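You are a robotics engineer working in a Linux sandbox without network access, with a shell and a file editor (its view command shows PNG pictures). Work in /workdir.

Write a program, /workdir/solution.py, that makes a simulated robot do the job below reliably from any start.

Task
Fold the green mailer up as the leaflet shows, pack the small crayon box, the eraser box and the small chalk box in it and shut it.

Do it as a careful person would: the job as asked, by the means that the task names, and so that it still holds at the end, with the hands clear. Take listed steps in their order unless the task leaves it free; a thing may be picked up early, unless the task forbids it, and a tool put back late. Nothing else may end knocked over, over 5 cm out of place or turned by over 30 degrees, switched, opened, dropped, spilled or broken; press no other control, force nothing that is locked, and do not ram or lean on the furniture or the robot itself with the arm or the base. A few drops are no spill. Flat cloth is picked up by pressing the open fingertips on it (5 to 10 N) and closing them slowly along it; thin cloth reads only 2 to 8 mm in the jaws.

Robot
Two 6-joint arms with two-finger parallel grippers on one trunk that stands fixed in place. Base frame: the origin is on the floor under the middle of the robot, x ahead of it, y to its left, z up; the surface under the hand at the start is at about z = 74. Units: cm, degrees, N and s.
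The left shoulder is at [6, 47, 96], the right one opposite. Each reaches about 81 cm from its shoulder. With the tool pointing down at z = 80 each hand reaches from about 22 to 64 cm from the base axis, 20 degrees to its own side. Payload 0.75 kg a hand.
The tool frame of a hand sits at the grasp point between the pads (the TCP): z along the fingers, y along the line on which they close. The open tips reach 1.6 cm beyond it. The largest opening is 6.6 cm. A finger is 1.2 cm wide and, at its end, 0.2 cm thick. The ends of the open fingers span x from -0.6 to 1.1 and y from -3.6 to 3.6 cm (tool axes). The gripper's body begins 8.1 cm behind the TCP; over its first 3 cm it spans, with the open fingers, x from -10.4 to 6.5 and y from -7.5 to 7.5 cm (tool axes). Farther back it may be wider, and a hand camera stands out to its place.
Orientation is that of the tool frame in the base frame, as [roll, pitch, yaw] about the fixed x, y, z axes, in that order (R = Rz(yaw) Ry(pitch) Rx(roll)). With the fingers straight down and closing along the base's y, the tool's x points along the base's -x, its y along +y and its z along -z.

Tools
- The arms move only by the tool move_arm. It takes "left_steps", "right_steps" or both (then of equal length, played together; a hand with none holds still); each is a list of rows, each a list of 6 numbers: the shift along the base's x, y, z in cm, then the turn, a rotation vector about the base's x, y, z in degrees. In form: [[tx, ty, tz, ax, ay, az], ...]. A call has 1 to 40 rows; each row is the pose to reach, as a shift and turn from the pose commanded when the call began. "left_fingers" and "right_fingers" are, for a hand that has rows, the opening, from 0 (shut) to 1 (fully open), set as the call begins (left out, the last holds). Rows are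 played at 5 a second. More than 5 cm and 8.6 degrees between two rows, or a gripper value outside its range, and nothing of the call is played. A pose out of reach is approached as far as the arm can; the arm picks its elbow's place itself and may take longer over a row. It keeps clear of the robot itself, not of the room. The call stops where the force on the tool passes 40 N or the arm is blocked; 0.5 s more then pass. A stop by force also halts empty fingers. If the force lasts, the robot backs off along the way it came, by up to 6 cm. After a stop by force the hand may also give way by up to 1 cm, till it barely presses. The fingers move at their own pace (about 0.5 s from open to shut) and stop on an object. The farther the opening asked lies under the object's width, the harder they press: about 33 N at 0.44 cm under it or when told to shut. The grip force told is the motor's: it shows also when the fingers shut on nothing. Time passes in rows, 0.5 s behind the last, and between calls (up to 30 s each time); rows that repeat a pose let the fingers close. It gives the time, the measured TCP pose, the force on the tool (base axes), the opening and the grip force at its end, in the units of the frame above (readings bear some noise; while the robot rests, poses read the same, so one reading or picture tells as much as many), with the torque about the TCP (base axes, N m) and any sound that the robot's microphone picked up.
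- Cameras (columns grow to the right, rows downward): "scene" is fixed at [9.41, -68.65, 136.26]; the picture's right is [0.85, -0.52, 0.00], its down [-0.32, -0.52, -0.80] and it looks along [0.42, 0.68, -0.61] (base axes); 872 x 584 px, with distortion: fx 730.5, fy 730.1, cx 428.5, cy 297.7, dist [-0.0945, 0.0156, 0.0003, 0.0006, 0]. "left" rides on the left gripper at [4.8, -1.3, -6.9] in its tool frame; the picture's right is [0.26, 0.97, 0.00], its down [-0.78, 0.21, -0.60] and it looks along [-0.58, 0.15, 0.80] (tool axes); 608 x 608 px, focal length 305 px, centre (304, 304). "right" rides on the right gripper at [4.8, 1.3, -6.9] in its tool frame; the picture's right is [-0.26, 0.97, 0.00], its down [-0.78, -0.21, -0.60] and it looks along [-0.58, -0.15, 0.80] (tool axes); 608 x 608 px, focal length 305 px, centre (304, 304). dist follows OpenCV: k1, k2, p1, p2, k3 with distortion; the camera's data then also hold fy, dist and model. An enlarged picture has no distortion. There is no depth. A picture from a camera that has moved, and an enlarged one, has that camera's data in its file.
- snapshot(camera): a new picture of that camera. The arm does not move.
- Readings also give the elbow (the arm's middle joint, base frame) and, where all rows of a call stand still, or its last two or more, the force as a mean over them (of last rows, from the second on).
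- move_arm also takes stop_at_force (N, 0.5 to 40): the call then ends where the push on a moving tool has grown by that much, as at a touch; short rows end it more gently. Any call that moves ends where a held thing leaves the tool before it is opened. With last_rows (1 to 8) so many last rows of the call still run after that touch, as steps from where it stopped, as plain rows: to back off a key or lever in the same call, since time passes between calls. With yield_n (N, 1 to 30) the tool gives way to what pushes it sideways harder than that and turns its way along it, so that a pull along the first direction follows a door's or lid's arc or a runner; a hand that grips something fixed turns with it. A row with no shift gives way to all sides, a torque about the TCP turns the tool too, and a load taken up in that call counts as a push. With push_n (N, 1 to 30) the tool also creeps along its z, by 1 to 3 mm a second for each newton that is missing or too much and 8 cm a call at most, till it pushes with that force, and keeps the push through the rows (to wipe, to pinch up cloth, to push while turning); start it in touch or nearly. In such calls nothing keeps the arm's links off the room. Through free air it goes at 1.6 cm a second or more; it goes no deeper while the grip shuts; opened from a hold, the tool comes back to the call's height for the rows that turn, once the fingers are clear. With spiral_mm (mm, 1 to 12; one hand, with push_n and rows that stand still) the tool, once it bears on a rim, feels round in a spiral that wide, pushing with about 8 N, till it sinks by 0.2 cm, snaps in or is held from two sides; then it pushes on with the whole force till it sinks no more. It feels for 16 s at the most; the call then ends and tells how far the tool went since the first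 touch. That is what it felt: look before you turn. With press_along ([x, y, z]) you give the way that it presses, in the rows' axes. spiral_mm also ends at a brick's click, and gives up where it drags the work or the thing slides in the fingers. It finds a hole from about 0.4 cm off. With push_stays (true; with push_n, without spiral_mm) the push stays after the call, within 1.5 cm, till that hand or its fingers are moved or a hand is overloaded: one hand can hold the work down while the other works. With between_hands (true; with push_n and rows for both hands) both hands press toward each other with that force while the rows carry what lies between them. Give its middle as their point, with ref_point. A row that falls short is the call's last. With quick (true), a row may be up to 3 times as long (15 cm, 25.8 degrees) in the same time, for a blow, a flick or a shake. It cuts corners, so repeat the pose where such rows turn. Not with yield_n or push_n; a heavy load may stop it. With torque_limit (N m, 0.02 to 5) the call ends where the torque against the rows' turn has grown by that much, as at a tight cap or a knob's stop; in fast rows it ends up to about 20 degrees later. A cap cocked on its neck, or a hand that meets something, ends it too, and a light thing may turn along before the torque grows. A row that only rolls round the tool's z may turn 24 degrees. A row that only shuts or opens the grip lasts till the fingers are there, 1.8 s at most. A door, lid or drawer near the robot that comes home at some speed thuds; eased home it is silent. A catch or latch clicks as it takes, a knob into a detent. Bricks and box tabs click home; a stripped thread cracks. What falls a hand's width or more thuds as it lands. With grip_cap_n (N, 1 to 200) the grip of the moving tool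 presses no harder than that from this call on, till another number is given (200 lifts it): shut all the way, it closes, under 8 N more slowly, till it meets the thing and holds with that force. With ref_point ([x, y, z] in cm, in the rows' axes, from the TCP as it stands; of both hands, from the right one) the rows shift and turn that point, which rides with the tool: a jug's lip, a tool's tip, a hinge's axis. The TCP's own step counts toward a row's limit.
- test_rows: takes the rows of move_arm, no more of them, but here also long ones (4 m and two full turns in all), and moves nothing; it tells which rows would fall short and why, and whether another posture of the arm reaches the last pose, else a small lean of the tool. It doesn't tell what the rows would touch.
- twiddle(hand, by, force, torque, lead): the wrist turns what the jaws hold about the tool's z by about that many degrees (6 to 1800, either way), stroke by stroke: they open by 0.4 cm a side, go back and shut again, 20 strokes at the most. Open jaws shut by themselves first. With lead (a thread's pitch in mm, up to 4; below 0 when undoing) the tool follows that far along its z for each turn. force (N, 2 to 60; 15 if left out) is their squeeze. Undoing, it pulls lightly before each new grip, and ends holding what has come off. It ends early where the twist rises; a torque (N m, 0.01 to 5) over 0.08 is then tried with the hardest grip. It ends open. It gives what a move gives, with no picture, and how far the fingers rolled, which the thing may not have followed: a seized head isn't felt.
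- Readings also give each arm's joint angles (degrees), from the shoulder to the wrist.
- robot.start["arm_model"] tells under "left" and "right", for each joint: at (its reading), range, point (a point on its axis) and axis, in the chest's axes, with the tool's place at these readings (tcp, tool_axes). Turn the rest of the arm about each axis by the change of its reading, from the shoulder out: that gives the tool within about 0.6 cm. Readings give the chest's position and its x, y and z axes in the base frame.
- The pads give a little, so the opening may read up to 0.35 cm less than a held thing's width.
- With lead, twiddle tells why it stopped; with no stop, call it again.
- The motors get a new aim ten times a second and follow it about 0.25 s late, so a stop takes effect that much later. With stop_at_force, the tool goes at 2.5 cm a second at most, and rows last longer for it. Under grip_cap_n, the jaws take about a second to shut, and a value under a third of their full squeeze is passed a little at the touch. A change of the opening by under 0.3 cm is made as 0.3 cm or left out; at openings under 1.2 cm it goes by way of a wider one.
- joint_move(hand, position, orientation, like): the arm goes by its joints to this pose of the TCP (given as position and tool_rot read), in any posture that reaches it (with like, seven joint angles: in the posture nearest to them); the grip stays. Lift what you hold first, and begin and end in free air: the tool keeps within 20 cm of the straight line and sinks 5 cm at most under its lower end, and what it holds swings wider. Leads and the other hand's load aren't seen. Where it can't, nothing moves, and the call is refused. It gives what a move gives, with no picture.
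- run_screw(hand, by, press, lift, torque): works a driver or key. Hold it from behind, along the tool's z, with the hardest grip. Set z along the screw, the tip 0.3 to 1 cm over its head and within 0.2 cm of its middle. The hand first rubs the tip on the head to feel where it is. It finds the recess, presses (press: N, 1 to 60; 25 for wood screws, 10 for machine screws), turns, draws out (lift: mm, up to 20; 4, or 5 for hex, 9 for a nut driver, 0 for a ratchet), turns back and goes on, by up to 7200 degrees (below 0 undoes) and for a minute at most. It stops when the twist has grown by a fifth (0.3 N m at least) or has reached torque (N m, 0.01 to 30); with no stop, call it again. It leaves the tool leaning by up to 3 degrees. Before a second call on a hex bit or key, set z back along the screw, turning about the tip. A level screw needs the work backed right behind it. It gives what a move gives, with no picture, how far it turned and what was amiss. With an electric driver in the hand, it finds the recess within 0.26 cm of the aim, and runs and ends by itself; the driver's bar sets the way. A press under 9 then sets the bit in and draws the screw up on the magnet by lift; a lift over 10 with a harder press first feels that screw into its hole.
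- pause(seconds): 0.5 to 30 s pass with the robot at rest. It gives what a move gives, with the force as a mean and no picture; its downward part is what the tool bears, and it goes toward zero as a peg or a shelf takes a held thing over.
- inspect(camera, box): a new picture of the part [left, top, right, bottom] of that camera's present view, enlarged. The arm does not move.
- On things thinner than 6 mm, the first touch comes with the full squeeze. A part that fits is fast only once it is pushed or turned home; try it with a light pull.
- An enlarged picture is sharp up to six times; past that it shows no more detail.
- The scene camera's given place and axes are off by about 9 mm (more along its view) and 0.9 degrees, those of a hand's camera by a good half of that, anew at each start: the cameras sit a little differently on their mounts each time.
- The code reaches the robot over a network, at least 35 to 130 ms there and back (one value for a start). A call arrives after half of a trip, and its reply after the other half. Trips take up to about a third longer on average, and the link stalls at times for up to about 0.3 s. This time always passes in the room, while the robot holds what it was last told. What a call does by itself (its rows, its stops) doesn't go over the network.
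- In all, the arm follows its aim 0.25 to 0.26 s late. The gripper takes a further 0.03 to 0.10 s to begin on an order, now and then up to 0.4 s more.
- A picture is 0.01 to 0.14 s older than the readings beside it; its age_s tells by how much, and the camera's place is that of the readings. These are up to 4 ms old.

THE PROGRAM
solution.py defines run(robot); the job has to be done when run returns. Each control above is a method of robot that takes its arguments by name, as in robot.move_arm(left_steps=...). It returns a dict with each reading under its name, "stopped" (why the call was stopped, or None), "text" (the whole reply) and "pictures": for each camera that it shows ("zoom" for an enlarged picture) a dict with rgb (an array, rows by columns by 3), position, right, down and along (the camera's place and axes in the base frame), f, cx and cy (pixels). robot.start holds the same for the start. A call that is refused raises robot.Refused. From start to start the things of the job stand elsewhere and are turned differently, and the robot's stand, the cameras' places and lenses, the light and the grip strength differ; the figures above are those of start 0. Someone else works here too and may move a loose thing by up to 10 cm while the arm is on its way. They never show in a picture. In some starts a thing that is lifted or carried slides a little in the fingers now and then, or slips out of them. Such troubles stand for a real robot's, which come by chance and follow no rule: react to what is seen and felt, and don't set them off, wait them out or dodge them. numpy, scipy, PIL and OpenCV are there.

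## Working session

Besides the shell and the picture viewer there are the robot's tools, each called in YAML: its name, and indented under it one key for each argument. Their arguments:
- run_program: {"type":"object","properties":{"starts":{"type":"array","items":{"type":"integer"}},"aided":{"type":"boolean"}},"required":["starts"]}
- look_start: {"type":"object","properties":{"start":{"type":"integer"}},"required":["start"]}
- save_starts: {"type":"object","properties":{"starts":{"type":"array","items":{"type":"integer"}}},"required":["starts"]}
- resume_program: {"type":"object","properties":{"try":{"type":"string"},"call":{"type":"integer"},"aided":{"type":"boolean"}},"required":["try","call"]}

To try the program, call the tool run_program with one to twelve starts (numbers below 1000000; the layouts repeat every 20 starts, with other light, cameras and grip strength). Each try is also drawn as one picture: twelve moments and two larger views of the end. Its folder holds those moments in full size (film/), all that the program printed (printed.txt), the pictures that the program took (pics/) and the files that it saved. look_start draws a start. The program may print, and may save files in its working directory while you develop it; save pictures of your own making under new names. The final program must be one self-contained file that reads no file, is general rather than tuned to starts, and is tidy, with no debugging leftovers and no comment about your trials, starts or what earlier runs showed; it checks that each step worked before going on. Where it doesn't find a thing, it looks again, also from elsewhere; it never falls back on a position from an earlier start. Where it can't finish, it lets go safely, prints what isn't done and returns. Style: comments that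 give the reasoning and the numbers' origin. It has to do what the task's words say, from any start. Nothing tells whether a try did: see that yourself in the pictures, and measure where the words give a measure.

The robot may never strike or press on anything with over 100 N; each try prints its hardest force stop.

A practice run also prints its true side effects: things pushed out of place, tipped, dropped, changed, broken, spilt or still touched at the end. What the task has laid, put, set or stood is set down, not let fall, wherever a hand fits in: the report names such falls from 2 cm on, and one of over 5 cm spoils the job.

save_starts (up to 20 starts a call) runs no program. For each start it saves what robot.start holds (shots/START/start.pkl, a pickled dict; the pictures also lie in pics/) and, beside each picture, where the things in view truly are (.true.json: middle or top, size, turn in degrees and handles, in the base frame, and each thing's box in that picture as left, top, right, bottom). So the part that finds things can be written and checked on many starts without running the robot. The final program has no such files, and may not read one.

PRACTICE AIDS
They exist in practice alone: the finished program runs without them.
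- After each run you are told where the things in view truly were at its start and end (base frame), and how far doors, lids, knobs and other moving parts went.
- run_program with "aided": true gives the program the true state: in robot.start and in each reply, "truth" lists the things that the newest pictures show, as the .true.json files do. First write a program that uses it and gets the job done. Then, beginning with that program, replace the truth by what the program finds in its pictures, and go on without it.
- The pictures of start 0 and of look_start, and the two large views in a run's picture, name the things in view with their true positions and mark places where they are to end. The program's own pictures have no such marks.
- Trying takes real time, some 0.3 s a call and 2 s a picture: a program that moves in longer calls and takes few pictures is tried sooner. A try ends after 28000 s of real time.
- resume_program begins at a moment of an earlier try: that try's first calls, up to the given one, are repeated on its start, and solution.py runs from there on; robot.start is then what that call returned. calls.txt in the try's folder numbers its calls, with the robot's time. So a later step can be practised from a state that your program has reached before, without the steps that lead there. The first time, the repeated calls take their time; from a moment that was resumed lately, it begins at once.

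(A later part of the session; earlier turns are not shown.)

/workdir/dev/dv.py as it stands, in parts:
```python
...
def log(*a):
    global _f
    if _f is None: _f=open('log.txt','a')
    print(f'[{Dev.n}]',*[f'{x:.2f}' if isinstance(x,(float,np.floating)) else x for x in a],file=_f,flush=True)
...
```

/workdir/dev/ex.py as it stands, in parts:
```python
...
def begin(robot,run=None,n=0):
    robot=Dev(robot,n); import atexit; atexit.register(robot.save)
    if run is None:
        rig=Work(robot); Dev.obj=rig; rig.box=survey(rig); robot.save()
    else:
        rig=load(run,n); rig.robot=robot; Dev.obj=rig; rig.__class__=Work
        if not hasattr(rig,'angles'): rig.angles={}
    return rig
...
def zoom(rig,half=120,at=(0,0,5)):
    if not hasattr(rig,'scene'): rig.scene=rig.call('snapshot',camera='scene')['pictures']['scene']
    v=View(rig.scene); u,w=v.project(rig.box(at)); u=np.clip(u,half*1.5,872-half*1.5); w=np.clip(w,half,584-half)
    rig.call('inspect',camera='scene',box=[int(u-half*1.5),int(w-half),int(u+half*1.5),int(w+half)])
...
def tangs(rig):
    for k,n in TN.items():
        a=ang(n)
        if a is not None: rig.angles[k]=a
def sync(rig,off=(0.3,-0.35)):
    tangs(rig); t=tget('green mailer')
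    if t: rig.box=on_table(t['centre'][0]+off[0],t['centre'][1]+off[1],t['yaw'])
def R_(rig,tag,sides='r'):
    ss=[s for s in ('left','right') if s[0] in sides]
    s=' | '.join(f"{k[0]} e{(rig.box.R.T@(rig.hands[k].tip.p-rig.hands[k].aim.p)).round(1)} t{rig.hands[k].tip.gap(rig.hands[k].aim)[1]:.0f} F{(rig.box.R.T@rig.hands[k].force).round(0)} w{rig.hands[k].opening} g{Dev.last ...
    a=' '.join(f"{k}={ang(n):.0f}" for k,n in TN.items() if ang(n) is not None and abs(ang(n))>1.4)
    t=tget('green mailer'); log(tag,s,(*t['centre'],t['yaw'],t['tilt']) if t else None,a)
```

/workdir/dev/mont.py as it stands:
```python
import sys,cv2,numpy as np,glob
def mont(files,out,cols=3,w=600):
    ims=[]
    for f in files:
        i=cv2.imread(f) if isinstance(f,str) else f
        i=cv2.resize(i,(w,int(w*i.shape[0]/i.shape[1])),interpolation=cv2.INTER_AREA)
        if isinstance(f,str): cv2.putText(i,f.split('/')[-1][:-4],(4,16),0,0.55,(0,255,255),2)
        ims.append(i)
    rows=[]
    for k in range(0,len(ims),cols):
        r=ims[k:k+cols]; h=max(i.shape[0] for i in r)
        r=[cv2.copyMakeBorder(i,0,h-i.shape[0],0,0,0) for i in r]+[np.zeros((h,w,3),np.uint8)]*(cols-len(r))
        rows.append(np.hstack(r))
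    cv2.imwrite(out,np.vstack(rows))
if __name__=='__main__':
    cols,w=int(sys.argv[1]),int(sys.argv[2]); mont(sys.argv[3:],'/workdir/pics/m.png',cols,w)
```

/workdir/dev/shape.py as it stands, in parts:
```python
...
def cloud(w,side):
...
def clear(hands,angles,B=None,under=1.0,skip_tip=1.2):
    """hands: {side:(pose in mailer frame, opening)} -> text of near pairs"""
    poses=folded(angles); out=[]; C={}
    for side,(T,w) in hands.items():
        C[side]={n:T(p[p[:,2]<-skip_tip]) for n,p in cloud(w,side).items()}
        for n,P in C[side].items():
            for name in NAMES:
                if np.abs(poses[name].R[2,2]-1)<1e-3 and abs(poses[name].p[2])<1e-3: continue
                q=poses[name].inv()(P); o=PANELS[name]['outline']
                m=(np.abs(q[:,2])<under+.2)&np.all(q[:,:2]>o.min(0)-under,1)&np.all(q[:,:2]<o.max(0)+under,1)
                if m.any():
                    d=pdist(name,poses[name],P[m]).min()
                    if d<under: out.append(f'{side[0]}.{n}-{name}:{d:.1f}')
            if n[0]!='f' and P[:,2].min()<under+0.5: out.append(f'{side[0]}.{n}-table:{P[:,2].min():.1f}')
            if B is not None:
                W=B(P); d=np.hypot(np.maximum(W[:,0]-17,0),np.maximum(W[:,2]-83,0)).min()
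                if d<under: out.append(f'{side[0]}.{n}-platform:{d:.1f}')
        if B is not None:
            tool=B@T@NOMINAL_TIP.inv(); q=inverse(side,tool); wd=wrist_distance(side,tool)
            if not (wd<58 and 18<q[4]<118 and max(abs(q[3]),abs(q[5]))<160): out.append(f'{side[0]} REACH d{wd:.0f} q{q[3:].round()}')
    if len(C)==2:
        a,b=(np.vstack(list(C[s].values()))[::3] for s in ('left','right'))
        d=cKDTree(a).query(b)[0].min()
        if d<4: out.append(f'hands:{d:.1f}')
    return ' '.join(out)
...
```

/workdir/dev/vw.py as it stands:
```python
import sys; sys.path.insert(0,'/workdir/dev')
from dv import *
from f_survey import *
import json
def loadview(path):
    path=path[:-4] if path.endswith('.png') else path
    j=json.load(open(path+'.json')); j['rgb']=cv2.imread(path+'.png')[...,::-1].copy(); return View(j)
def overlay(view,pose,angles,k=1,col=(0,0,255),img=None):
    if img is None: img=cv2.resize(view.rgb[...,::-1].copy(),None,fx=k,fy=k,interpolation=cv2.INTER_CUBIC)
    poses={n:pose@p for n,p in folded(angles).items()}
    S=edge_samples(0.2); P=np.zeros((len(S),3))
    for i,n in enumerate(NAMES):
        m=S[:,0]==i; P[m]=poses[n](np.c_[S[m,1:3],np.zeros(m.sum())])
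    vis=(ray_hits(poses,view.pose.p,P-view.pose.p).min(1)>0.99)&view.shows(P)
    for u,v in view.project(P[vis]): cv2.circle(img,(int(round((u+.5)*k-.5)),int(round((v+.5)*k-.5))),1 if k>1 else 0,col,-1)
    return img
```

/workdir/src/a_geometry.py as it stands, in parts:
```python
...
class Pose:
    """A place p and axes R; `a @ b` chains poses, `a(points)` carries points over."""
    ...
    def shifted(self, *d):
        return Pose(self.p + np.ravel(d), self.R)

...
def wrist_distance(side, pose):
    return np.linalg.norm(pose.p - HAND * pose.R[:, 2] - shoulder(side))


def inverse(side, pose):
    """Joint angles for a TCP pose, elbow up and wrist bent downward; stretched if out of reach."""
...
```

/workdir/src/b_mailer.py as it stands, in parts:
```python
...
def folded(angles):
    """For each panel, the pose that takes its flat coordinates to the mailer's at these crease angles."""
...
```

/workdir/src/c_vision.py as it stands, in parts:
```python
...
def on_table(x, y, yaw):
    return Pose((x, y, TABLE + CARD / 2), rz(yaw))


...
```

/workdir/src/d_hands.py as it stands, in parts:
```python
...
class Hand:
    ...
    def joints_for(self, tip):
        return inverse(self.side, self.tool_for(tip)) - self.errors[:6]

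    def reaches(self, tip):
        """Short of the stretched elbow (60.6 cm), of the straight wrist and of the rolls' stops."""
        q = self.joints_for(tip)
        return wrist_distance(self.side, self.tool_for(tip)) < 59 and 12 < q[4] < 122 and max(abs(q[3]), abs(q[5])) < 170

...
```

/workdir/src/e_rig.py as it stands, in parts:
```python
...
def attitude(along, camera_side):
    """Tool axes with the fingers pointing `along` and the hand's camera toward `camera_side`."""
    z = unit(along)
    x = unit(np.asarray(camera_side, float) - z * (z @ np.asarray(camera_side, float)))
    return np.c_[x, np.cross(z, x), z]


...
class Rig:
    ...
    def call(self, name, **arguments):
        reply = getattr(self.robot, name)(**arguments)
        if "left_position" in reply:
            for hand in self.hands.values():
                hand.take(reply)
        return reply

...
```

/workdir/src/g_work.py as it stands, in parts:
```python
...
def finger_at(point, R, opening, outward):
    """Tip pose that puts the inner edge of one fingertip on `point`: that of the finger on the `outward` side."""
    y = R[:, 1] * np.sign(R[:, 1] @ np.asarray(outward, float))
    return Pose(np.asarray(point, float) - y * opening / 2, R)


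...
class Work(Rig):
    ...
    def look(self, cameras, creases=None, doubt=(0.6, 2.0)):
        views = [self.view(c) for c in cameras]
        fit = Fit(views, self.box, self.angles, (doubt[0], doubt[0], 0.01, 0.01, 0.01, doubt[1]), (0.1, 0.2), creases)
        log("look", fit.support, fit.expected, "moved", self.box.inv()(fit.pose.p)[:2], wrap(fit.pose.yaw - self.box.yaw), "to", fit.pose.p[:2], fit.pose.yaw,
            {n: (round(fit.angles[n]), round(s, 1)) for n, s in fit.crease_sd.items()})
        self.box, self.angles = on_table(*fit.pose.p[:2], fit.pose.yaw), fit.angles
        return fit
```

```bash
cd /workdir; sed -i 's/return wrist_distance(self.side, self.tool_for(tip)) < 59 and 12 < q\[4\] < 122/return wrist_distance(self.side, self.tool_for(tip)) < 59 and q[1] < 66 and 12 < q[4] < 122/' src/d_hands.py; sed -i 's/if not (wd<58 and/if not (wd<58 and q[1]<65 and/; s/REACH d{wd:.0f} q{q\[3:\].round()}/REACH d{wd:.0f} q{q[1:].round()}/' dev/shape.py
cat > solution.py <<'E'
import sys; sys.path.insert(0,'/workdir/dev')
from ex import *
def run(robot):
    rig=begin(robot,'028',110)
    inner=vec(8.4,7.6,CARD/2)
    def pinch(t,w,dep):
        return finger_at(inner,ry(2-t)@CAM_FRONT,w,(-1,0,0)).shifted(0,0,-dep)
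    dep=1.1
    rig.go({'right':pinch(0,5.8,-0.8)},free=True)
    rig.go({'right':pinch(0,5.8,dep)},step=1); R_(rig,'down')
    rig.go({'right':pinch(0,5.3,dep)},fingers={'right':0},grip_cap_n=8,rest=5); R_(rig,'shut')
    for t in (8,16,24,32,40,48):
        w=rig.hands['right'].opening
        rig.go({'right':pinch(t,w,dep)}); R_(rig,f'{t}')
    rig.call('snapshot',camera='right')
    rig.call('pause',seconds=5); R_(rig,'held')
    rig.go({'right':pinch(30,w,dep)}); R_(rig,'30')
    rig.go({'right':pinch(30,w+0.8,dep)},fingers={'right':w+0.8},rest=2); R_(rig,'open')
    rig.go({'right':[pinch(30,w+0.8,-1.5),Pose((12,7.6,8),CAM_FRONT)]},free=True)
    tangs(rig); rig.look(['right'],{'earBR':10})
    def earfork(a,e,psi=25,x=11.2,r=2.8):
        P=folded({'back':a,'earBR':e})['earBR']
        u=vec(cos(psi),sin(psi),0); v=vec(sin(psi),-cos(psi),0)
        return P@Pose((x,5.15+r,0),attitude(-u,v))
    F=earfork(0,55)
    n=folded({'earBR':55})['earBR'].R[:,2]
    over=F.shifted(-0.8*n)
    rig.go({'right':(over@Pose((0,0,-5)))},fingers={'right':3.6},free=True); R_(rig,'pre')
    rig.go({'right':over},step=1.5,free=True); R_(rig,'at'); rig.call('snapshot',camera='right')
    rig.go({'right':F},fingers={'right':0},grip_cap_n=200,rest=4); R_(rig,'grip'); rig.call('snapshot',camera='right')
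    for a,e in ((15,45),(30,35),(50,20),(70,5),(90,0),(105,-10)):
        rig.go({'right':earfork(a,e)}); R_(rig,f'{a} {e}'); log(rig.hands['right'].joints)
    zoom(rig,at=(4,0,4))
    rig.call('pause',seconds=5); R_(rig,'held')
E
```

```text
(no output)
```

resume_program:
  try: "runs/028_start2"
  call: 110
  aided: true

```text
start 2: the program ran to its end; ended at 387 s after 28 calls; force stops 0; side effects: kit mailer right back ear is still touched; picture: runs/030_start2/film.png
truly, at the start (base frame, cm): green mailer middle [34.3, -12.4, 74.1], turned -92.0 degrees; small crayon box middle [48.3, 23.2, 75.2], turned -99.0 degrees; green mailer inside top [34.7, -12.4, 74.3], turned -92.0 degrees; eraser box middle [39.9, 25.0, 75.2], turned -99.0 degrees; small chalk box middle [32.1, 26.8, 75.2], turned -99.0 degrees; green mailer left front ear middle [26.8, -0.9, 74.1], turned to -0.0 degrees (shut 90.0, open 0.0); green mailer front wall middle [26.3, -12.2, 74.1], turned to 0.0 degrees (shut 90.0, open 0.0); green mailer left outer wall middle [34.7, -0.1, 74.1], turned to -0.0 degrees (shut 90.0, open 0.0); green mailer left wall top middle [34.8, 3.1, 74.1], turned to -0.0 degrees (shut 90.0, open 0.0); green mailer left inner wall middle [34.9, 6.2, 74.1], turned to -0.0 degrees (shut 90.0, open 0.0); green mailer left back ear middle [42.6, -1.4, 74.1], turned to 0.0 degrees (shut 90.0, open 0.0); green mailer back wall middle [42.4, -12.6, 74.1], turned to -0.0 degrees (shut 90.0, open 0.0); green mailer right front ear middle [26.1, -23.4, 74.1], turned to -0.0 degrees (shut 90.0, open 0.0); green mailer right outer wall middle [34.0, -24.6, 74.1], turned to -0.0 degrees (shut 90.0, open 0.0); supply tray middle [39.9,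 25.0, 74.5], turned -102.0 degrees; green mailer right wall top middle [33.9, -27.9, 74.1], turned to -0.0 degrees (shut 90.0, open 0.0)
truly, at the end (base frame, cm): green mailer middle [37.4, -13.8, 74.2], turned -85.0 degrees; small crayon box middle [48.3, 23.2, 75.2], turned -99.0 degrees; green mailer inside top [37.8, -13.8, 74.3], turned -85.0 degrees; eraser box middle [39.9, 25.0, 75.2], turned -99.0 degrees; small chalk box middle [32.1, 26.8, 75.2], turned -99.0 degrees; green mailer right back ear middle [43.1, -24.6, 77.0], turned to -7.1 degrees (shut 90.0, open 0.0); green mailer right outer wall middle [38.5, -26.0, 74.2], turned to 0.3 degrees (shut 90.0, open 0.0); green mailer right wall top middle [38.8, -29.2, 74.2], turned to -0.0 degrees (shut 90.0, open 0.0); green mailer right lid wing middle [40.8, -23.9, 84.7], turned to 0.4 degrees (shut 90.0, open 0.0); green mailer right inner wall middle [39.1, -32.4, 74.2], turned to -0.1 degrees (shut 90.0, open 0.0); green mailer left lid wing middle [38.9, -3.3, 84.7], turned to 0.2 degrees (shut 90.0, open 0.0); green mailer right front ear middle [32.8, -25.5, 76.9], turned to -4.7 degrees (shut 90.0, open 0.0); green mailer back wall middle [41.8, -13.4, 77.0], turned to 103.8 degrees (shut 90.0, open 0.0); green mailer lid middle [39.8, -13.6, 84.7], turned to 0.2 degrees (shut 90.0, open 0.0); green mailer left back ear middle [40.8, -2.2, 76.9], turned to 0.3 degrees (shut 90.0, open 0.0); green mailer left front ear middle [30.8, -3.2, 76.9], turned to -4.7 degrees (shut 90.0, open 0.0)
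truly, parts that move: green mailer left front ear turns from 90 (shut) to 0 (open) degrees: -0 at the start, -4.8 to -0 on the way, -4.7 at the end; green mailer front wall turns from 90 (shut) to 0 (open) degrees: 0 at the start, 0 to 85.9 on the way, 85.9 at the end; green mailer left outer wall turns from 90 (shut) to 0 (open) degrees: -0 at the start, -0 to -0 on the way, 0 at the end; green mailer left wall top turns from 90 (shut) to 0 (open) degrees: -0 at the start, -0 to -0 on the way, 0 at the end; green mailer left inner wall turns from 90 (shut) to 0 (open) degrees: -0 at the start, -0 to -0 on the way, -0 at the end; green mailer left back ear turns from 90 (shut) to 0 (open) degrees: 0 at the start, 0 to 0.3 on the way, 0.3 at the end; green mailer back wall turns from 90 (shut) to 0 (open) degrees: -0 at the start, -0 to 103.8 on the way, 103.8 at the end; green mailer right front ear turns from 90 (shut) to 0 (open) degrees: -0 at the start, -4.8 to -0 on the way, -4.7 at the end
```

```bash
cd /workdir; dev/lg; d=$(ls -d runs/0* | tail -1); python3 dev/mont.py 3 450 $(ls $d/pics/*.png | tail -5)
```

```text
030_start2
[112] down r e[-0.2 0.3 0.9] t1 F[3. -5. 13.] w5.96 g0 (37.6, -14.9, 74.2, -88.0, 0) earFL=-5 earFR=-5
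[113] shut r e[-0.2 0.4 0.9] t1 F[5. -7. 15.] w5.44 g10 (37.7, -14.9, 74.2, -88.0, 0) earFL=-5 earFR=-5
[114] 8 r e[-0.3 0.4 0.9] t1 F[4. -7. 14.] w5.4 g8 (37.7, -14.9, 74.2, -88.0, 0) earFL=-5 earFR=-5 earBR=10
[115] 16 r e[-0.2 0.4 0.9] t1 F[4. -7. 14.] w5.35 g6 (37.7, -14.8, 74.2, -88.0, 0) earFL=-5 earFR=-5 earBR=19
[116] 24 r e[0. 0.5 0.9] t1 F[4. -6. 12.] w4.41 g9 (37.7, -14.6, 74.2, -87.0, 0) earFL=-5 earFR=-5 earBR=24
[117] 32 r e[0.4 0.6 1.1] t1 F[6. -8. 14.] w4.39 g10 (37.8, -14.5, 74.2, -87.0, 0) earFL=-5 earFR=-5 earBR=32
[118] 40 r e[0.3 0.6 1.1] t1 F[8. -7. 16.] w4.39 g9 (37.8, -14.5, 74.2, -87.0, 0) earFL=-5 earFR=-5 earBR=40
[119] 48 r e[0.3 0.6 1.2] t1 F[7. -6. 13.] w4.37 g8 (37.8, -14.5, 74.2, -87.0, 0) earFL=-5 earFR=-5 earBR=48
[121] held r e[0.3 0.6 1.2] t1 F[7. -6. 14.] w4.37 g8 (37.9, -14.5, 74.2, -88.0, 0) earFL=-5 earFR=-5 earBR=48
[122] 30 r e[0.3 0.6 1.1] t1 F[0. 2. 8.] w4.37 g8 (37.9, -14.4, 74.2, -88.0, 0) earFL=-5 earFR=-5 earBR=30
[123] open r e[0. 0.7 1.] t1 F[-2. 3. 7.] w5.09 g0 (37.9, -14.2, 74.2, -88.0, 0) earFL=-5 earFR=-5 earBR=25
[125] look 112 150 moved [-0.71 0.4] -0.37 to [38.2 -14.41] -88.03 {'earBR': (25, np.float64(1.1))}
[126] pre r e[0. 0. 0.] t0 F[1. -6. 0.] w3.67 g0 (37.8, -14.2, 74.2, -88.0, 0) earFL=-5 earBR=25
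[127] at r e[0. 0. 0.] t0 F[1. 1. 2.] w3.67 g0 (37.8, -14.2, 74.2, -88.0, 0) earFL=-5 earFR=-5 earBR=25
[129] grip r e[-0.2 0.1 0.5] t1 F[-0. 3. 2.] w0.2 g33 (37.8, -13.6, 74.2, -88.0, 0) earFL=-5 earFR=-5 earBR=54
[131] 15 45 r e[-0.1 0.1 0.3] t0 F[-1. 5. 1.] w0.2 g34 (37.9, -13.6, 74.1, -89.0, 0) back=13 earFL=-5 earFR=-5 earBR=44
[131] [10.22 44.71 88.48 48.58 68.29 -33.74]
[132] 30 35 r e[-0.1 0.1 0.2] t1 F[-2. 4. 1.] w0.2 g33 (37.8, -13.5, 74.1, -88.0, 0) back=27 earFL=-5 earFR=-5 earBR=34
[132] [7.69 41.44 98.95 61.02 61.92 -60.84]
[133] 50 20 r e[-0.1 0.1 0.2] t0 F[-0. 2. 3.] w0.2 g33 (37.8, -13.6, 74.2, -88.0, 0) back=47 earFL=-5 earFR=-5 earBR=20
[133] [4.46 42.66 104.57 73.54 64.41 -96.57]
[134] 70 5 r e[-0.1 0.2 0.1] t0 F[-1. -3. 5.] w0.2 g33 (37.5, -13.8, 74.2, -86.0, 0) back=68 earFL=-5 earFR=-5 earBR=7
[134] [2.75 46.03 103.02 75.31 70.99 -123.91]
[135] 90 0 r e[-0. 0.2 0.1] t0 F[-1. 3. -0.] w0.2 g33 (37.5, -13.9, 74.2, -85.0, 0) back=88 earFL=-5 earFR=-5 earBR=3
[135] [2.62 43.51 109.7 80.97 67.76 -150.14]
[136] 105 -10 r e[-0.1 0.2 0.1] t0 F[-0. 1. -0.] w0.2 g33 (37.4, -13.8, 74.2, -85.0, 0) back=104 earFL=-5 earFR=-5 earBR=-7
[136] [3.2 42.82 108.93 77.54 67.35 -165.01]
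[138] held r e[-0.1 0.2 0.1] t1 F[-0. -1. -0.] w0.2 g34 (37.4, -13.8, 74.2, -85.0, 0) back=104 earFL=-5 earFR=-5 earBR=-7
```

View /workdir/pics/m.png

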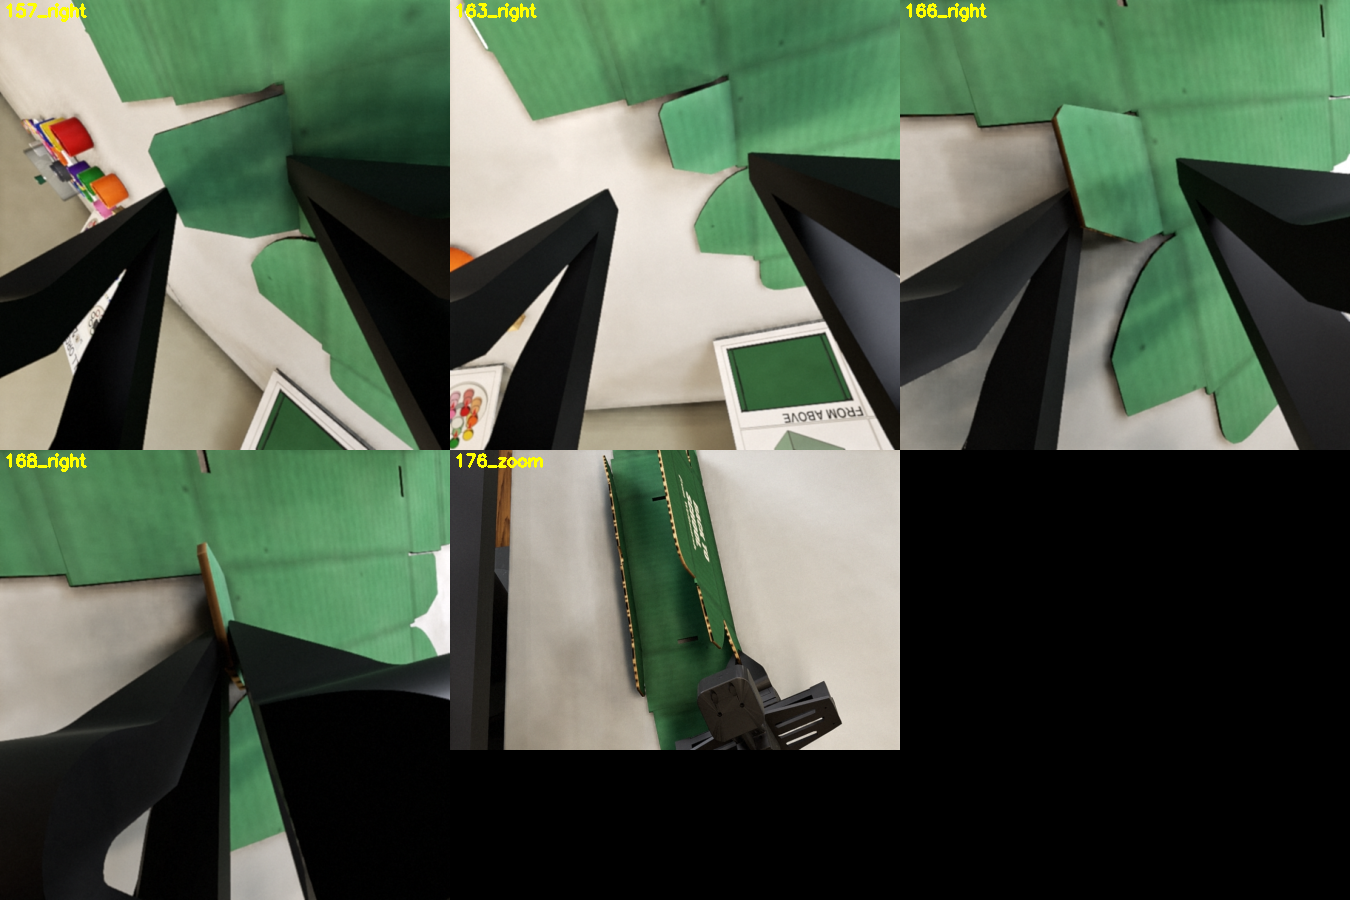

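```bash
cd /workdir; cat > /tmp/e2.py <<'E'
from shape import *
from g_work import *
def earfork(a,e,psi,x=11.2,r=2.8,flip=False):
    P=folded({'back':a,'earBR':e})['earBR']
    u=vec(cos(psi),sin(psi),0); v=vec(sin(psi),-cos(psi),0)
    return P@Pose((x,5.15+r,0),attitude(-u,-v if flip else v))
pts=np.vstack([p[p[:,2]<-2.5] for p in cloud(0.3,'right').values()])[::7]
for flip,psi,e0,e1 in ((False,25,55,-35),(False,35,55,-25),(False,45,55,-10),(True,43,55,-20),(True,45,65,-20)):
    path=[(0,e0),(30,e0*.6),(60,e0*.25),(90,0),(120,e1*.5),(140,e1)]
    T=[earfork(a,e,psi,flip=flip) for a,e in path]
    print(flip,psi,'low',[round(float(t(pts)[:,2].min()),1) for t in T], [clear({'right':(t,0.3)},{'front':85,'back':a,'earBR':e},None,skip_tip=3).count(':') for t,(a,e) in zip(T,path)])
    T=[T[0]@Pose((0,0,-4))]+T
    for x0,y0,yaw in ((33,-12,-90),(33,-20,-90),(37,-12,-90),(37,-20,-90),(33,-20,-75),(33,-12,-75),(35,-16,-105)):
        B=on_table(x0,y0,yaw); Q=np.array([inverse('right',B@t@NOMINAL_TIP.inv()) for t in T]); Q[:,5]=np.unwrap(Q[:,5],period=360)
        D=[wrist_distance('right',B@t@NOMINAL_TIP.inv()) for t in T]
        W=np.vstack([(B@t)(pts) for t in T]); pl=np.hypot(np.maximum(W[:,0]-17,0),np.maximum(W[:,2]-83,0)).min()
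        print('   ',x0,y0,yaw,f'd {min(D):.0f}-{max(D):.0f} q1<{Q[:,1].max():.0f} q3<{Q[:,3].max():.0f} q4 {Q[:,4].min():.0f}-{Q[:,4].max():.0f} q5 {Q[:,5].min():.0f}..{Q[:,5].max():.0f} plat {pl:.0f}')
E
dev/py /tmp/e2.py
```

```text
False 25 low [2.5, 2.4, 2.0, 1.3, 2.2, 3.3] [2, 2, 2, 3, 2, 2]
    33 -12 -90 d 32-48 q1<44 q3<90 q4 47-75 q5 -206..-13 plat 11
    33 -20 -90 d 31-46 q1<42 q3<76 q4 52-78 q5 -210..-20 plat 11
    37 -12 -90 d 36-51 q1<50 q3<86 q4 48-81 q5 -199..-10 plat 14
    37 -20 -90 d 35-50 q1<48 q3<75 q4 54-83 q5 -203..-17 plat 14
    33 -20 -75 d 38-52 q1<50 q3<63 q4 61-90 q5 -202..-21 plat 15
    33 -12 -75 d 39-54 q1<54 q3<73 q4 56-90 q5 -197..-13 plat 15
    35 -16 -105 d 26-42 q1<37 q3<102 q4 44-66 q5 -218..-16 plat 9
False 35 low [2.1, 3.0, 2.8, 3.3, 2.8, 2.8] [2, 2, 2, 2, 2, 2]
    33 -12 -90 d 27-52 q1<51 q3<112 q4 44-88 q5 -227..-9 plat 8
    33 -20 -90 d 26-50 q1<49 q3<96 q4 48-90 q5 -228..-17 plat 8
    37 -12 -90 d 31-56 q1<58 q3<104 q4 43-96 q5 -219..-5 plat 11
    37 -20 -90 d 30-54 q1<56 q3<91 q4 48-97 q5 -220..-13 plat 11
    33 -20 -75 d 33-56 q1<60 q3<74 q4 53-105 q5 -215..-17 plat 12
    33 -12 -75 d 34-58 q1<66 q3<85 q4 48-107 q5 -212..-7 plat 12
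    35 -16 -105 d 22-46 q1<44 q3<132 q4 47-78 q5 -239..-13 plat 6
False 45 low [1.2, 3.2, 3.2, 3.9, 2.9, 1.1] [4, 2, 3, 2, 3, 4]
    33 -12 -90 d 23-56 q1<61 q3<147 q4 42-103 q5 -243..-6 plat 5
    33 -20 -90 d 21-54 q1<58 q3<127 q4 46-104 q5 -246..-14 plat 5
    37 -12 -90 d 27-59 q1<73 q3<140 q4 40-113 q5 -238..2 plat 9
    37 -20 -90 d 25-58 q1<67 q3<123 q4 45-113 q5 -239..-8 plat 9
    33 -20 -75 d 28-60 q1<74 q3<102 q4 50-123 q5 -232..-12 plat 9
    33 -12 -75 d 29-62 q1<84 q3<117 q4 44-128 q5 -231..2 plat 9
    35 -16 -105 d 19-50 q1<51 q3<166 q4 40-90 q5 -247..-10 plat 4
True 43 low [2.0, 3.2, 3.2, 2.7, 2.8, 2.0] [2, 2, 2, 3, 2, 2]
    33 -12 -90 d 25-54 q1<57 q3<132 q4 42-99 q5 -59..173 plat 9
    33 -20 -90 d 24-53 q1<54 q3<114 q4 46-100 q5 -60..165 plat 9
    37 -12 -90 d 29-58 q1<67 q3<124 q4 41-108 q5 -51..178 plat 13
    37 -20 -90 d 28-57 q1<63 q3<108 q4 45-108 q5 -51..170 plat 13
    33 -20 -75 d 30-58 q1<68 q3<89 q4 49-117 q5 -45..166 plat 15
    33 -12 -75 d 32-61 q1<83 q3<102 q4 44-126 q5 -403..-178 plat 15
    35 -16 -105 d 20-48 q1<48 q3<153 q4 43-88 q5 -67..169 plat 6
True 45 low [2.4, 3.6, 3.4, 3.2, 2.9, 2.2] [2, 2, 3, 3, 2, 2]
    33 -12 -90 d 25-56 q1<59 q3<137 q4 39-103 q5 -421..-176 plat 9
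    33 -20 -90 d 23-54 q1<55 q3<118 q4 44-103 q5 -62..175 plat 9
    37 -12 -90 d 29-60 q1<71 q3<128 q4 38-115 q5 -414..-170 plat 13
    37 -20 -90 d 27-58 q1<64 q3<112 q4 44-112 q5 -54..179 plat 13
    33 -20 -75 d 30-59 q1<69 q3<92 q4 47-120 q5 -47..174 plat 15
    33 -12 -75 d 31-62 q1<82 q3<105 q4 42-128 q5 -405..-172 plat 15
    35 -16 -105 d 20-50 q1<49 q3<157 q4 41-91 q5 -429..-179 plat 6
```

```bash
cd /workdir; cat > solution.py <<'E'
import sys; sys.path.insert(0,'/workdir/dev')
from ex import *
def earfork(a,e,psi=25,x=11.2,r=2.8,f=1):
    P=folded({'back':a,'earBR':e})['earBR']
    u=vec(cos(psi),sin(psi),0); v=vec(sin(psi),-cos(psi),0)
    return P@Pose((x,5.15+r,0),attitude(-u,f*v))
def run(robot):
    rig=begin(robot,'030',138)
    rig.go({'right':earfork(75,0)})
    rig.go({'right':[earfork(75,0),earfork(62,0),earfork(62,0)@Pose((0,0,-6))]},fingers={'right':3},step=2,free=True); R_(rig,'out')
    sync(rig); a=rig.angles['back']
    G=lambda a,e: earfork(a,e,47,11.3,3.0,-1)
    pre=G(a,0)@Pose((0,0,-6))
    mid=Pose(pre.p+(2,0,2),pre.R@rz(-90))
    log(rig.hands['right'].joints,rig.hands['right'].joints_for(rig.box@mid),rig.hands['right'].joints_for(rig.box@pre))
    if abs(rig.hands['right'].joints_for(rig.box@mid)[5])>90: mid=Pose(mid.p,pre.R@rz(90))
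    rig.go({'right':[mid,pre]},free=True); rig.look(['right'],{'back':8,'earBR':10}); R_(rig,'look')
    rig.go({'right':G(a,0)},step=2,free=True)
    rig.go({'right':G(a,0)},fingers={'right':0},rest=3); R_(rig,'grip')
    rig.go({'right':[G(90,0),G(120,-10),G(142,-22)]}); R_(rig,'over'); zoom(rig)
    rig.call('pause',seconds=6); R_(rig,'held')
    rig.go({'right':[G(120,-10),G(100,0)]})
    rig.go({'right':[G(100,0),G(83,0),G(83,0)@Pose((0,0,-6))]},fingers={'right':3},step=2,free=True); R_(rig,'out')
    sync(rig)
    H=Pose((-14,0,CARD/2),ry(-20)@CAM_RIGHT)
    rig.go({'left':H.shifted(-1,0,8)},fingers={'left':6.6},free=True); rig.look(['left'],{'back':8,'front':8})
    rig.go({'left':H.shifted(0,0,1)},free=True)
    rig.go({'left':H.shifted(0,0,-1.0)},step=1); R_(rig,'hold','l')
    sync(rig)
    lean=ry(40)@CAM_RIGHT
    def push(name,e,yaw):
        s=1 if 'B' in name else -1
        P=folded({**rig.angles,name:e})[name]
        return Pose(P((12.3,s*8.3,-0.5)),rz(yaw)@lean)
    p=push('earBR',-35,0)
    up=Pose((19,2,10),lean)
    log(rig.hands['right'].joints,rig.hands['right'].joints_for(rig.box@up))
    mid=Pose((19,2,12),ry(40)@CAM_BACK); m2=Pose((19,2,12),ry(40)@CAM_FRONT)
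    log(rig.hands['right'].joints_for(rig.box@mid),rig.hands['right'].joints_for(rig.box@m2))
    rig.go({'right':[m2,up,p.shifted(5,0,3),p]},fingers={'right':0},free=True); R_(rig,'pre')
    rig.go({'right':[push('earBR',e,y) for e,y in ((0,0),(30,0),(60,-10),(90,-25),(115,-35),(138,-45))]},step=1.5); R_(rig,'pushed','lr'); zoom(rig)
    rig.call('pause',seconds=4)
    rig.go({'right':[push('earBR',e,y) for e,y in ((110,-35),(85,-25),(55,-10))]},step=1.5,free=True); R_(rig,'back','lr')
    p=push('earFR',-35,0)
    rig.go({'right':[rig.at('right').shifted(2,0,5),p.shifted(0,0,5),p]},free=True)
    rig.go({'right':[push('earFR',e,y) for e,y in ((0,0),(30,0),(60,-5),(90,-10),(115,-15),(138,-15))]},step=1.5); R_(rig,'pushed','lr')
    rig.call('pause',seconds=4)
    rig.go({'right':[push('earFR',e,y) for e,y in ((110,-15),(85,-10),(55,-5))]},step=1.5,free=True); R_(rig,'back','lr')
    rig.go({'right':[rig.at('right').shifted(3,0,5),Pose((18.5,-1.5,9),CAM_BACK)]},fingers={'right':6.6},free=True)
    log(rig.hands['right'].joints); tangs(rig); rig.look(['right'],{'earBR':10,'earFR':10}); zoom(rig); R_(rig,'end')
E
```

```text
(no output)
```

resume_program:
  try: "runs/030_start2"
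  call: 138
  aided: true

```text
start 2: the program ran to its end; ended at 462 s after 27 calls; force stops 1, the hardest at 40 N; side effects: kit mailer left side is still touched; picture: runs/031_start2/film.png
truly, at the start (base frame, cm): green mailer middle [34.3, -12.4, 74.1], turned -92.0 degrees; small crayon box middle [48.3, 23.2, 75.2], turned -99.0 degrees; green mailer inside top [34.7, -12.4, 74.3], turned -92.0 degrees; eraser box middle [39.9, 25.0, 75.2], turned -99.0 degrees; small chalk box middle [32.1, 26.8, 75.2], turned -99.0 degrees; green mailer left front ear middle [26.8, -0.9, 74.1], turned to -0.0 degrees (shut 90.0, open 0.0); green mailer front wall middle [26.3, -12.2, 74.1], turned to 0.0 degrees (shut 90.0, open 0.0); green mailer left outer wall middle [34.7, -0.1, 74.1], turned to -0.0 degrees (shut 90.0, open 0.0); green mailer left wall top middle [34.8, 3.1, 74.1], turned to -0.0 degrees (shut 90.0, open 0.0); green mailer left inner wall middle [34.9, 6.2, 74.1], turned to -0.0 degrees (shut 90.0, open 0.0); green mailer left back ear middle [42.6, -1.4, 74.1], turned to 0.0 degrees (shut 90.0, open 0.0); green mailer back wall middle [42.4, -12.6, 74.1], turned to -0.0 degrees (shut 90.0, open 0.0); green mailer right front ear middle [26.1, -23.4, 74.1], turned to -0.0 degrees (shut 90.0, open 0.0); green mailer right outer wall middle [34.0, -24.6, 74.1], turned to -0.0 degrees (shut 90.0, open 0.0); supply tray middle [39.9, 25.0, 74.5], turned -102.0 degrees; green mailer right wall top middle [33.9, -27.9, 74.1], turned to -0.0 degrees (shut 90.0, open 0.0)
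truly, at the end (base frame, cm): green mailer middle [38.6, -9.7, 74.1], turned -73.0 degrees; small crayon box middle [48.3, 23.2, 75.2], turned -99.0 degrees; green mailer inside top [39.0, -9.5, 74.3], turned -73.0 degrees; eraser box middle [39.9, 25.0, 75.2], turned -99.0 degrees; small chalk box middle [32.1, 26.8, 75.2], turned -99.0 degrees; green mailer left outer wall middle [35.0, 2.0, 74.1], turned to -0.0 degrees (shut 90.0, open 0.0); green mailer left wall top middle [34.0, 5.1, 74.2], turned to 0.8 degrees (shut 90.0, open 0.0); green mailer left back ear middle [41.8, 3.1, 76.3], turned to 0.2 degrees (shut 90.0, open 0.0); green mailer left front ear middle [30.0, -0.6, 76.9], turned to -4.7 degrees (shut 90.0, open 0.0); green mailer left inner wall middle [33.1, 8.1, 74.2], turned to -0.1 degrees (shut 90.0, open 0.0); green mailer front wall middle [33.5, -11.2, 77.0], turned to 85.9 degrees (shut 90.0, open 0.0); green mailer back wall middle [45.2, -7.6, 76.5], turned to 52.0 degrees (shut 90.0, open 0.0); green mailer left lid wing middle [46.8, 3.7, 82.7], turned to 0.2 degrees (shut 90.0, open 0.0); green mailer right front ear middle [36.7, -22.0, 76.9], turned to -2.2 degrees (shut 90.0, open 0.0); green mailer right inner wall middle [44.1, -27.5, 74.2], turned to -0.1 degrees (shut 90.0, open 0.0); green mailer right wall top middle [43.2, -24.5, 74.2], turned to 0.0 degrees (shut 90.0, open 0.0)
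truly, parts that move: green mailer left front ear turns from 90 (shut) to 0 (open) degrees: -0 at the start, -4.8 to -0 on the way, -4.7 at the end; green mailer front wall turns from 90 (shut) to 0 (open) degrees: 0 at the start, 0 to 85.9 on the way, 85.9 at the end; green mailer left outer wall turns from 90 (shut) to 0 (open) degrees: -0 at the start, -0.1 to 1.5 on the way, -0 at the end; green mailer left wall top turns from 90 (shut) to 0 (open) degrees: -0 at the start, -0 to 0.8 on the way, 0.8 at the end; green mailer left inner wall turns from 90 (shut) to 0 (open) degrees: -0 at the start, -0.1 to -0 on the way, -0.1 at the end; green mailer left back ear turns from 90 (shut) to 0 (open) degrees: 0 at the start, 0 to 0.3 on the way, 0.2 at the end; green mailer back wall turns from 90 (shut) to 0 (open) degrees: -0 at the start, -0 to 103.8 on the way, 52 at the end; green mailer right front ear turns from 90 (shut) to 0 (open) degrees: -0 at the start, -4.8 to -0 on the way, -2.2 at the end
```

```bash
cd /workdir; dev/lg; d=$(ls -d runs/0* | tail -1); python3 dev/mont.py 3 450 $(ls $d/pics/*.png | tail -6)
```

```text
031_start2
[140] out r e[0. 0. 0.] t0 F[-1. -1. -2.] w2.99 g0 (37.2, -13.9, 74.1, -85.0, 0) earFL=-5 earFR=-5 earBR=3
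[140] [-4.31 50.02 90.86 63.76 84.5 -111.86] [2.31 96.52 11.69 72.97 137.24 64.3] [3.68 97.87 11.69 72.64 134.83 153.14]
[141] NOTE right hand out of reach, approached as far as the arm can: row 13 (row 13: joint 2 at its end (1 is at the shoulder); short by 0.4 cm and 6.0 degrees)
[142] look 79 341 moved [-0.34 0.07] -0.16 to [37.54 -13.9] -85.16 {'back': (0, np.float64(8.0)), 'earBR': (3, np.float64(10.0))}
[142] look r e[0. 0. 0.] t0 F[-0. -7. 2.] w2.99 g0 (37.2, -13.9, 74.1, -85.0, 0) earFL=-5 earBR=3
[143] NOTE right hand out of reach, approached as far as the arm can: row 4 (row 4: joint 2 at its end (1 is at the shoulder); short by 0.3 cm and 3.0 degrees)
[144] NOTE right hand out of reach, approached as far as the arm can: row 3 (row 3: joint 2 at its end (1 is at the shoulder); short by 0.4 cm and 6.0 degrees)
[144] grip r e[0. 0. 0.] t0 F[-0. -5. 2.] w0.0 g26 (37.2, -13.9, 74.1, -85.0, 0) earFL=-5 earBR=3
[145] over r e[-0.2 0.5 1.] t2 F[1. 2. 0.] w0.0 g26 (37.2, -13.9, 74.1, -85.0, 0) front=85 back=55 earFL=-5 earFR=-5 earBR=3
[147] held r e[-0.2 0.4 1.] t2 F[0. 2. -0.] w0.0 g26 (37.2, -13.9, 74.1, -85.0, 0) front=85 back=55 earFL=-5 earFR=-5 earBR=3
[149] out r e[0. 0. 0.] t0 F[0. -1. -2.] w3.01 g0 (37.2, -13.9, 74.1, -85.0, 0) earFL=-5 earFR=-5 earBR=3
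[151] look 95 138 moved [-0.25 -0.] -0.09 to [37.48 -14.] -85.09 {'back': (-6, np.float64(1.3)), 'front': (88, np.float64(0.4))}
[153] hold l e[0.4 0.1 1.] t1 F[-7. -4. 14.] w6.59 g0 (37.4, -14.2, 74.2, -85.0, 0) earFL=-5 earBR=3
[153] [4.36 31.42 101.03 49.96 66.11 63.74] [-0.19 18.66 116.44 49.41 60.22 -124.7]
[153] [-1.07 15.9 116.93 48.93 62.38 146.31] [-0.72 17.46 114.1 47.61 63.65 -31.99]
[154] STOPPED stopped in row 36 (right hand): the force on the tool passed its limit at 40 N (the readings are from after the stop); the commanded pose is now the measured one
[154] pre r e[0. 0. 0.] t0 F[8. -8. 21.] w0.2 g6 (37.4, -14.2, 74.2, -85.0, 0) earFL=-5 earBR=3
[155] pushed l e[0.5 0.2 1.1] t1 F[-1. -1. 1.] w6.61 g0 | r e[0.2 0.6 1.1] t1 F[1. -0. 2.] w0.0 g0 (38.4, -10.0, 74.4, -74.0, 2) earFL=-5 outerL=2 earFR=-5 earBR=51
[158] back l e[0.5 0.2 1.1] t1 F[-0. -0. 1.] w6.61 g0 | r e[0. 0. 0.] t0 F[-0. -4. 1.] w0.0 g0 (38.3, -9.9, 74.1, -75.0, 0) earFL=-5 earFR=-5 earBR=29
[160] pushed l e[0.5 0.2 1.1] t1 F[0. 0. 2.] w6.61 g0 | r e[0. 0.1 -0.] t0 F[-0. 4. -2.] w0.0 g0 (38.6, -9.7, 74.1, -73.0, 0) front=86 back=52 earFL=-5 earFR=-2
[162] back l e[0.5 0.2 1.1] t1 F[0. 0. 0.] w6.61 g0 | r e[0. 0. 0.] t0 F[1. -2. 2.] w0.0 g0 (38.6, -9.7, 74.1, -73.0, 0) front=86 back=52 earFL=-5 earFR=-2
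[163] [23.17 10.41 119.91 2.29 50.43 -160.99]
[164] look 1 118 moved [-0.04 -0.54] -1.74 to [37.16 -14.55] -86.74 {'earBR': (3, np.float64(10.0)), 'earFR': (-2, np.float64(10.0))}
[165] end r e[0. 0. 0.] t0 F[-1. 4. -2.] w6.55 g0 (38.6, -9.7, 74.1, -73.0, 0) front=86 back=52 earFL=-5 earFR=-2
```

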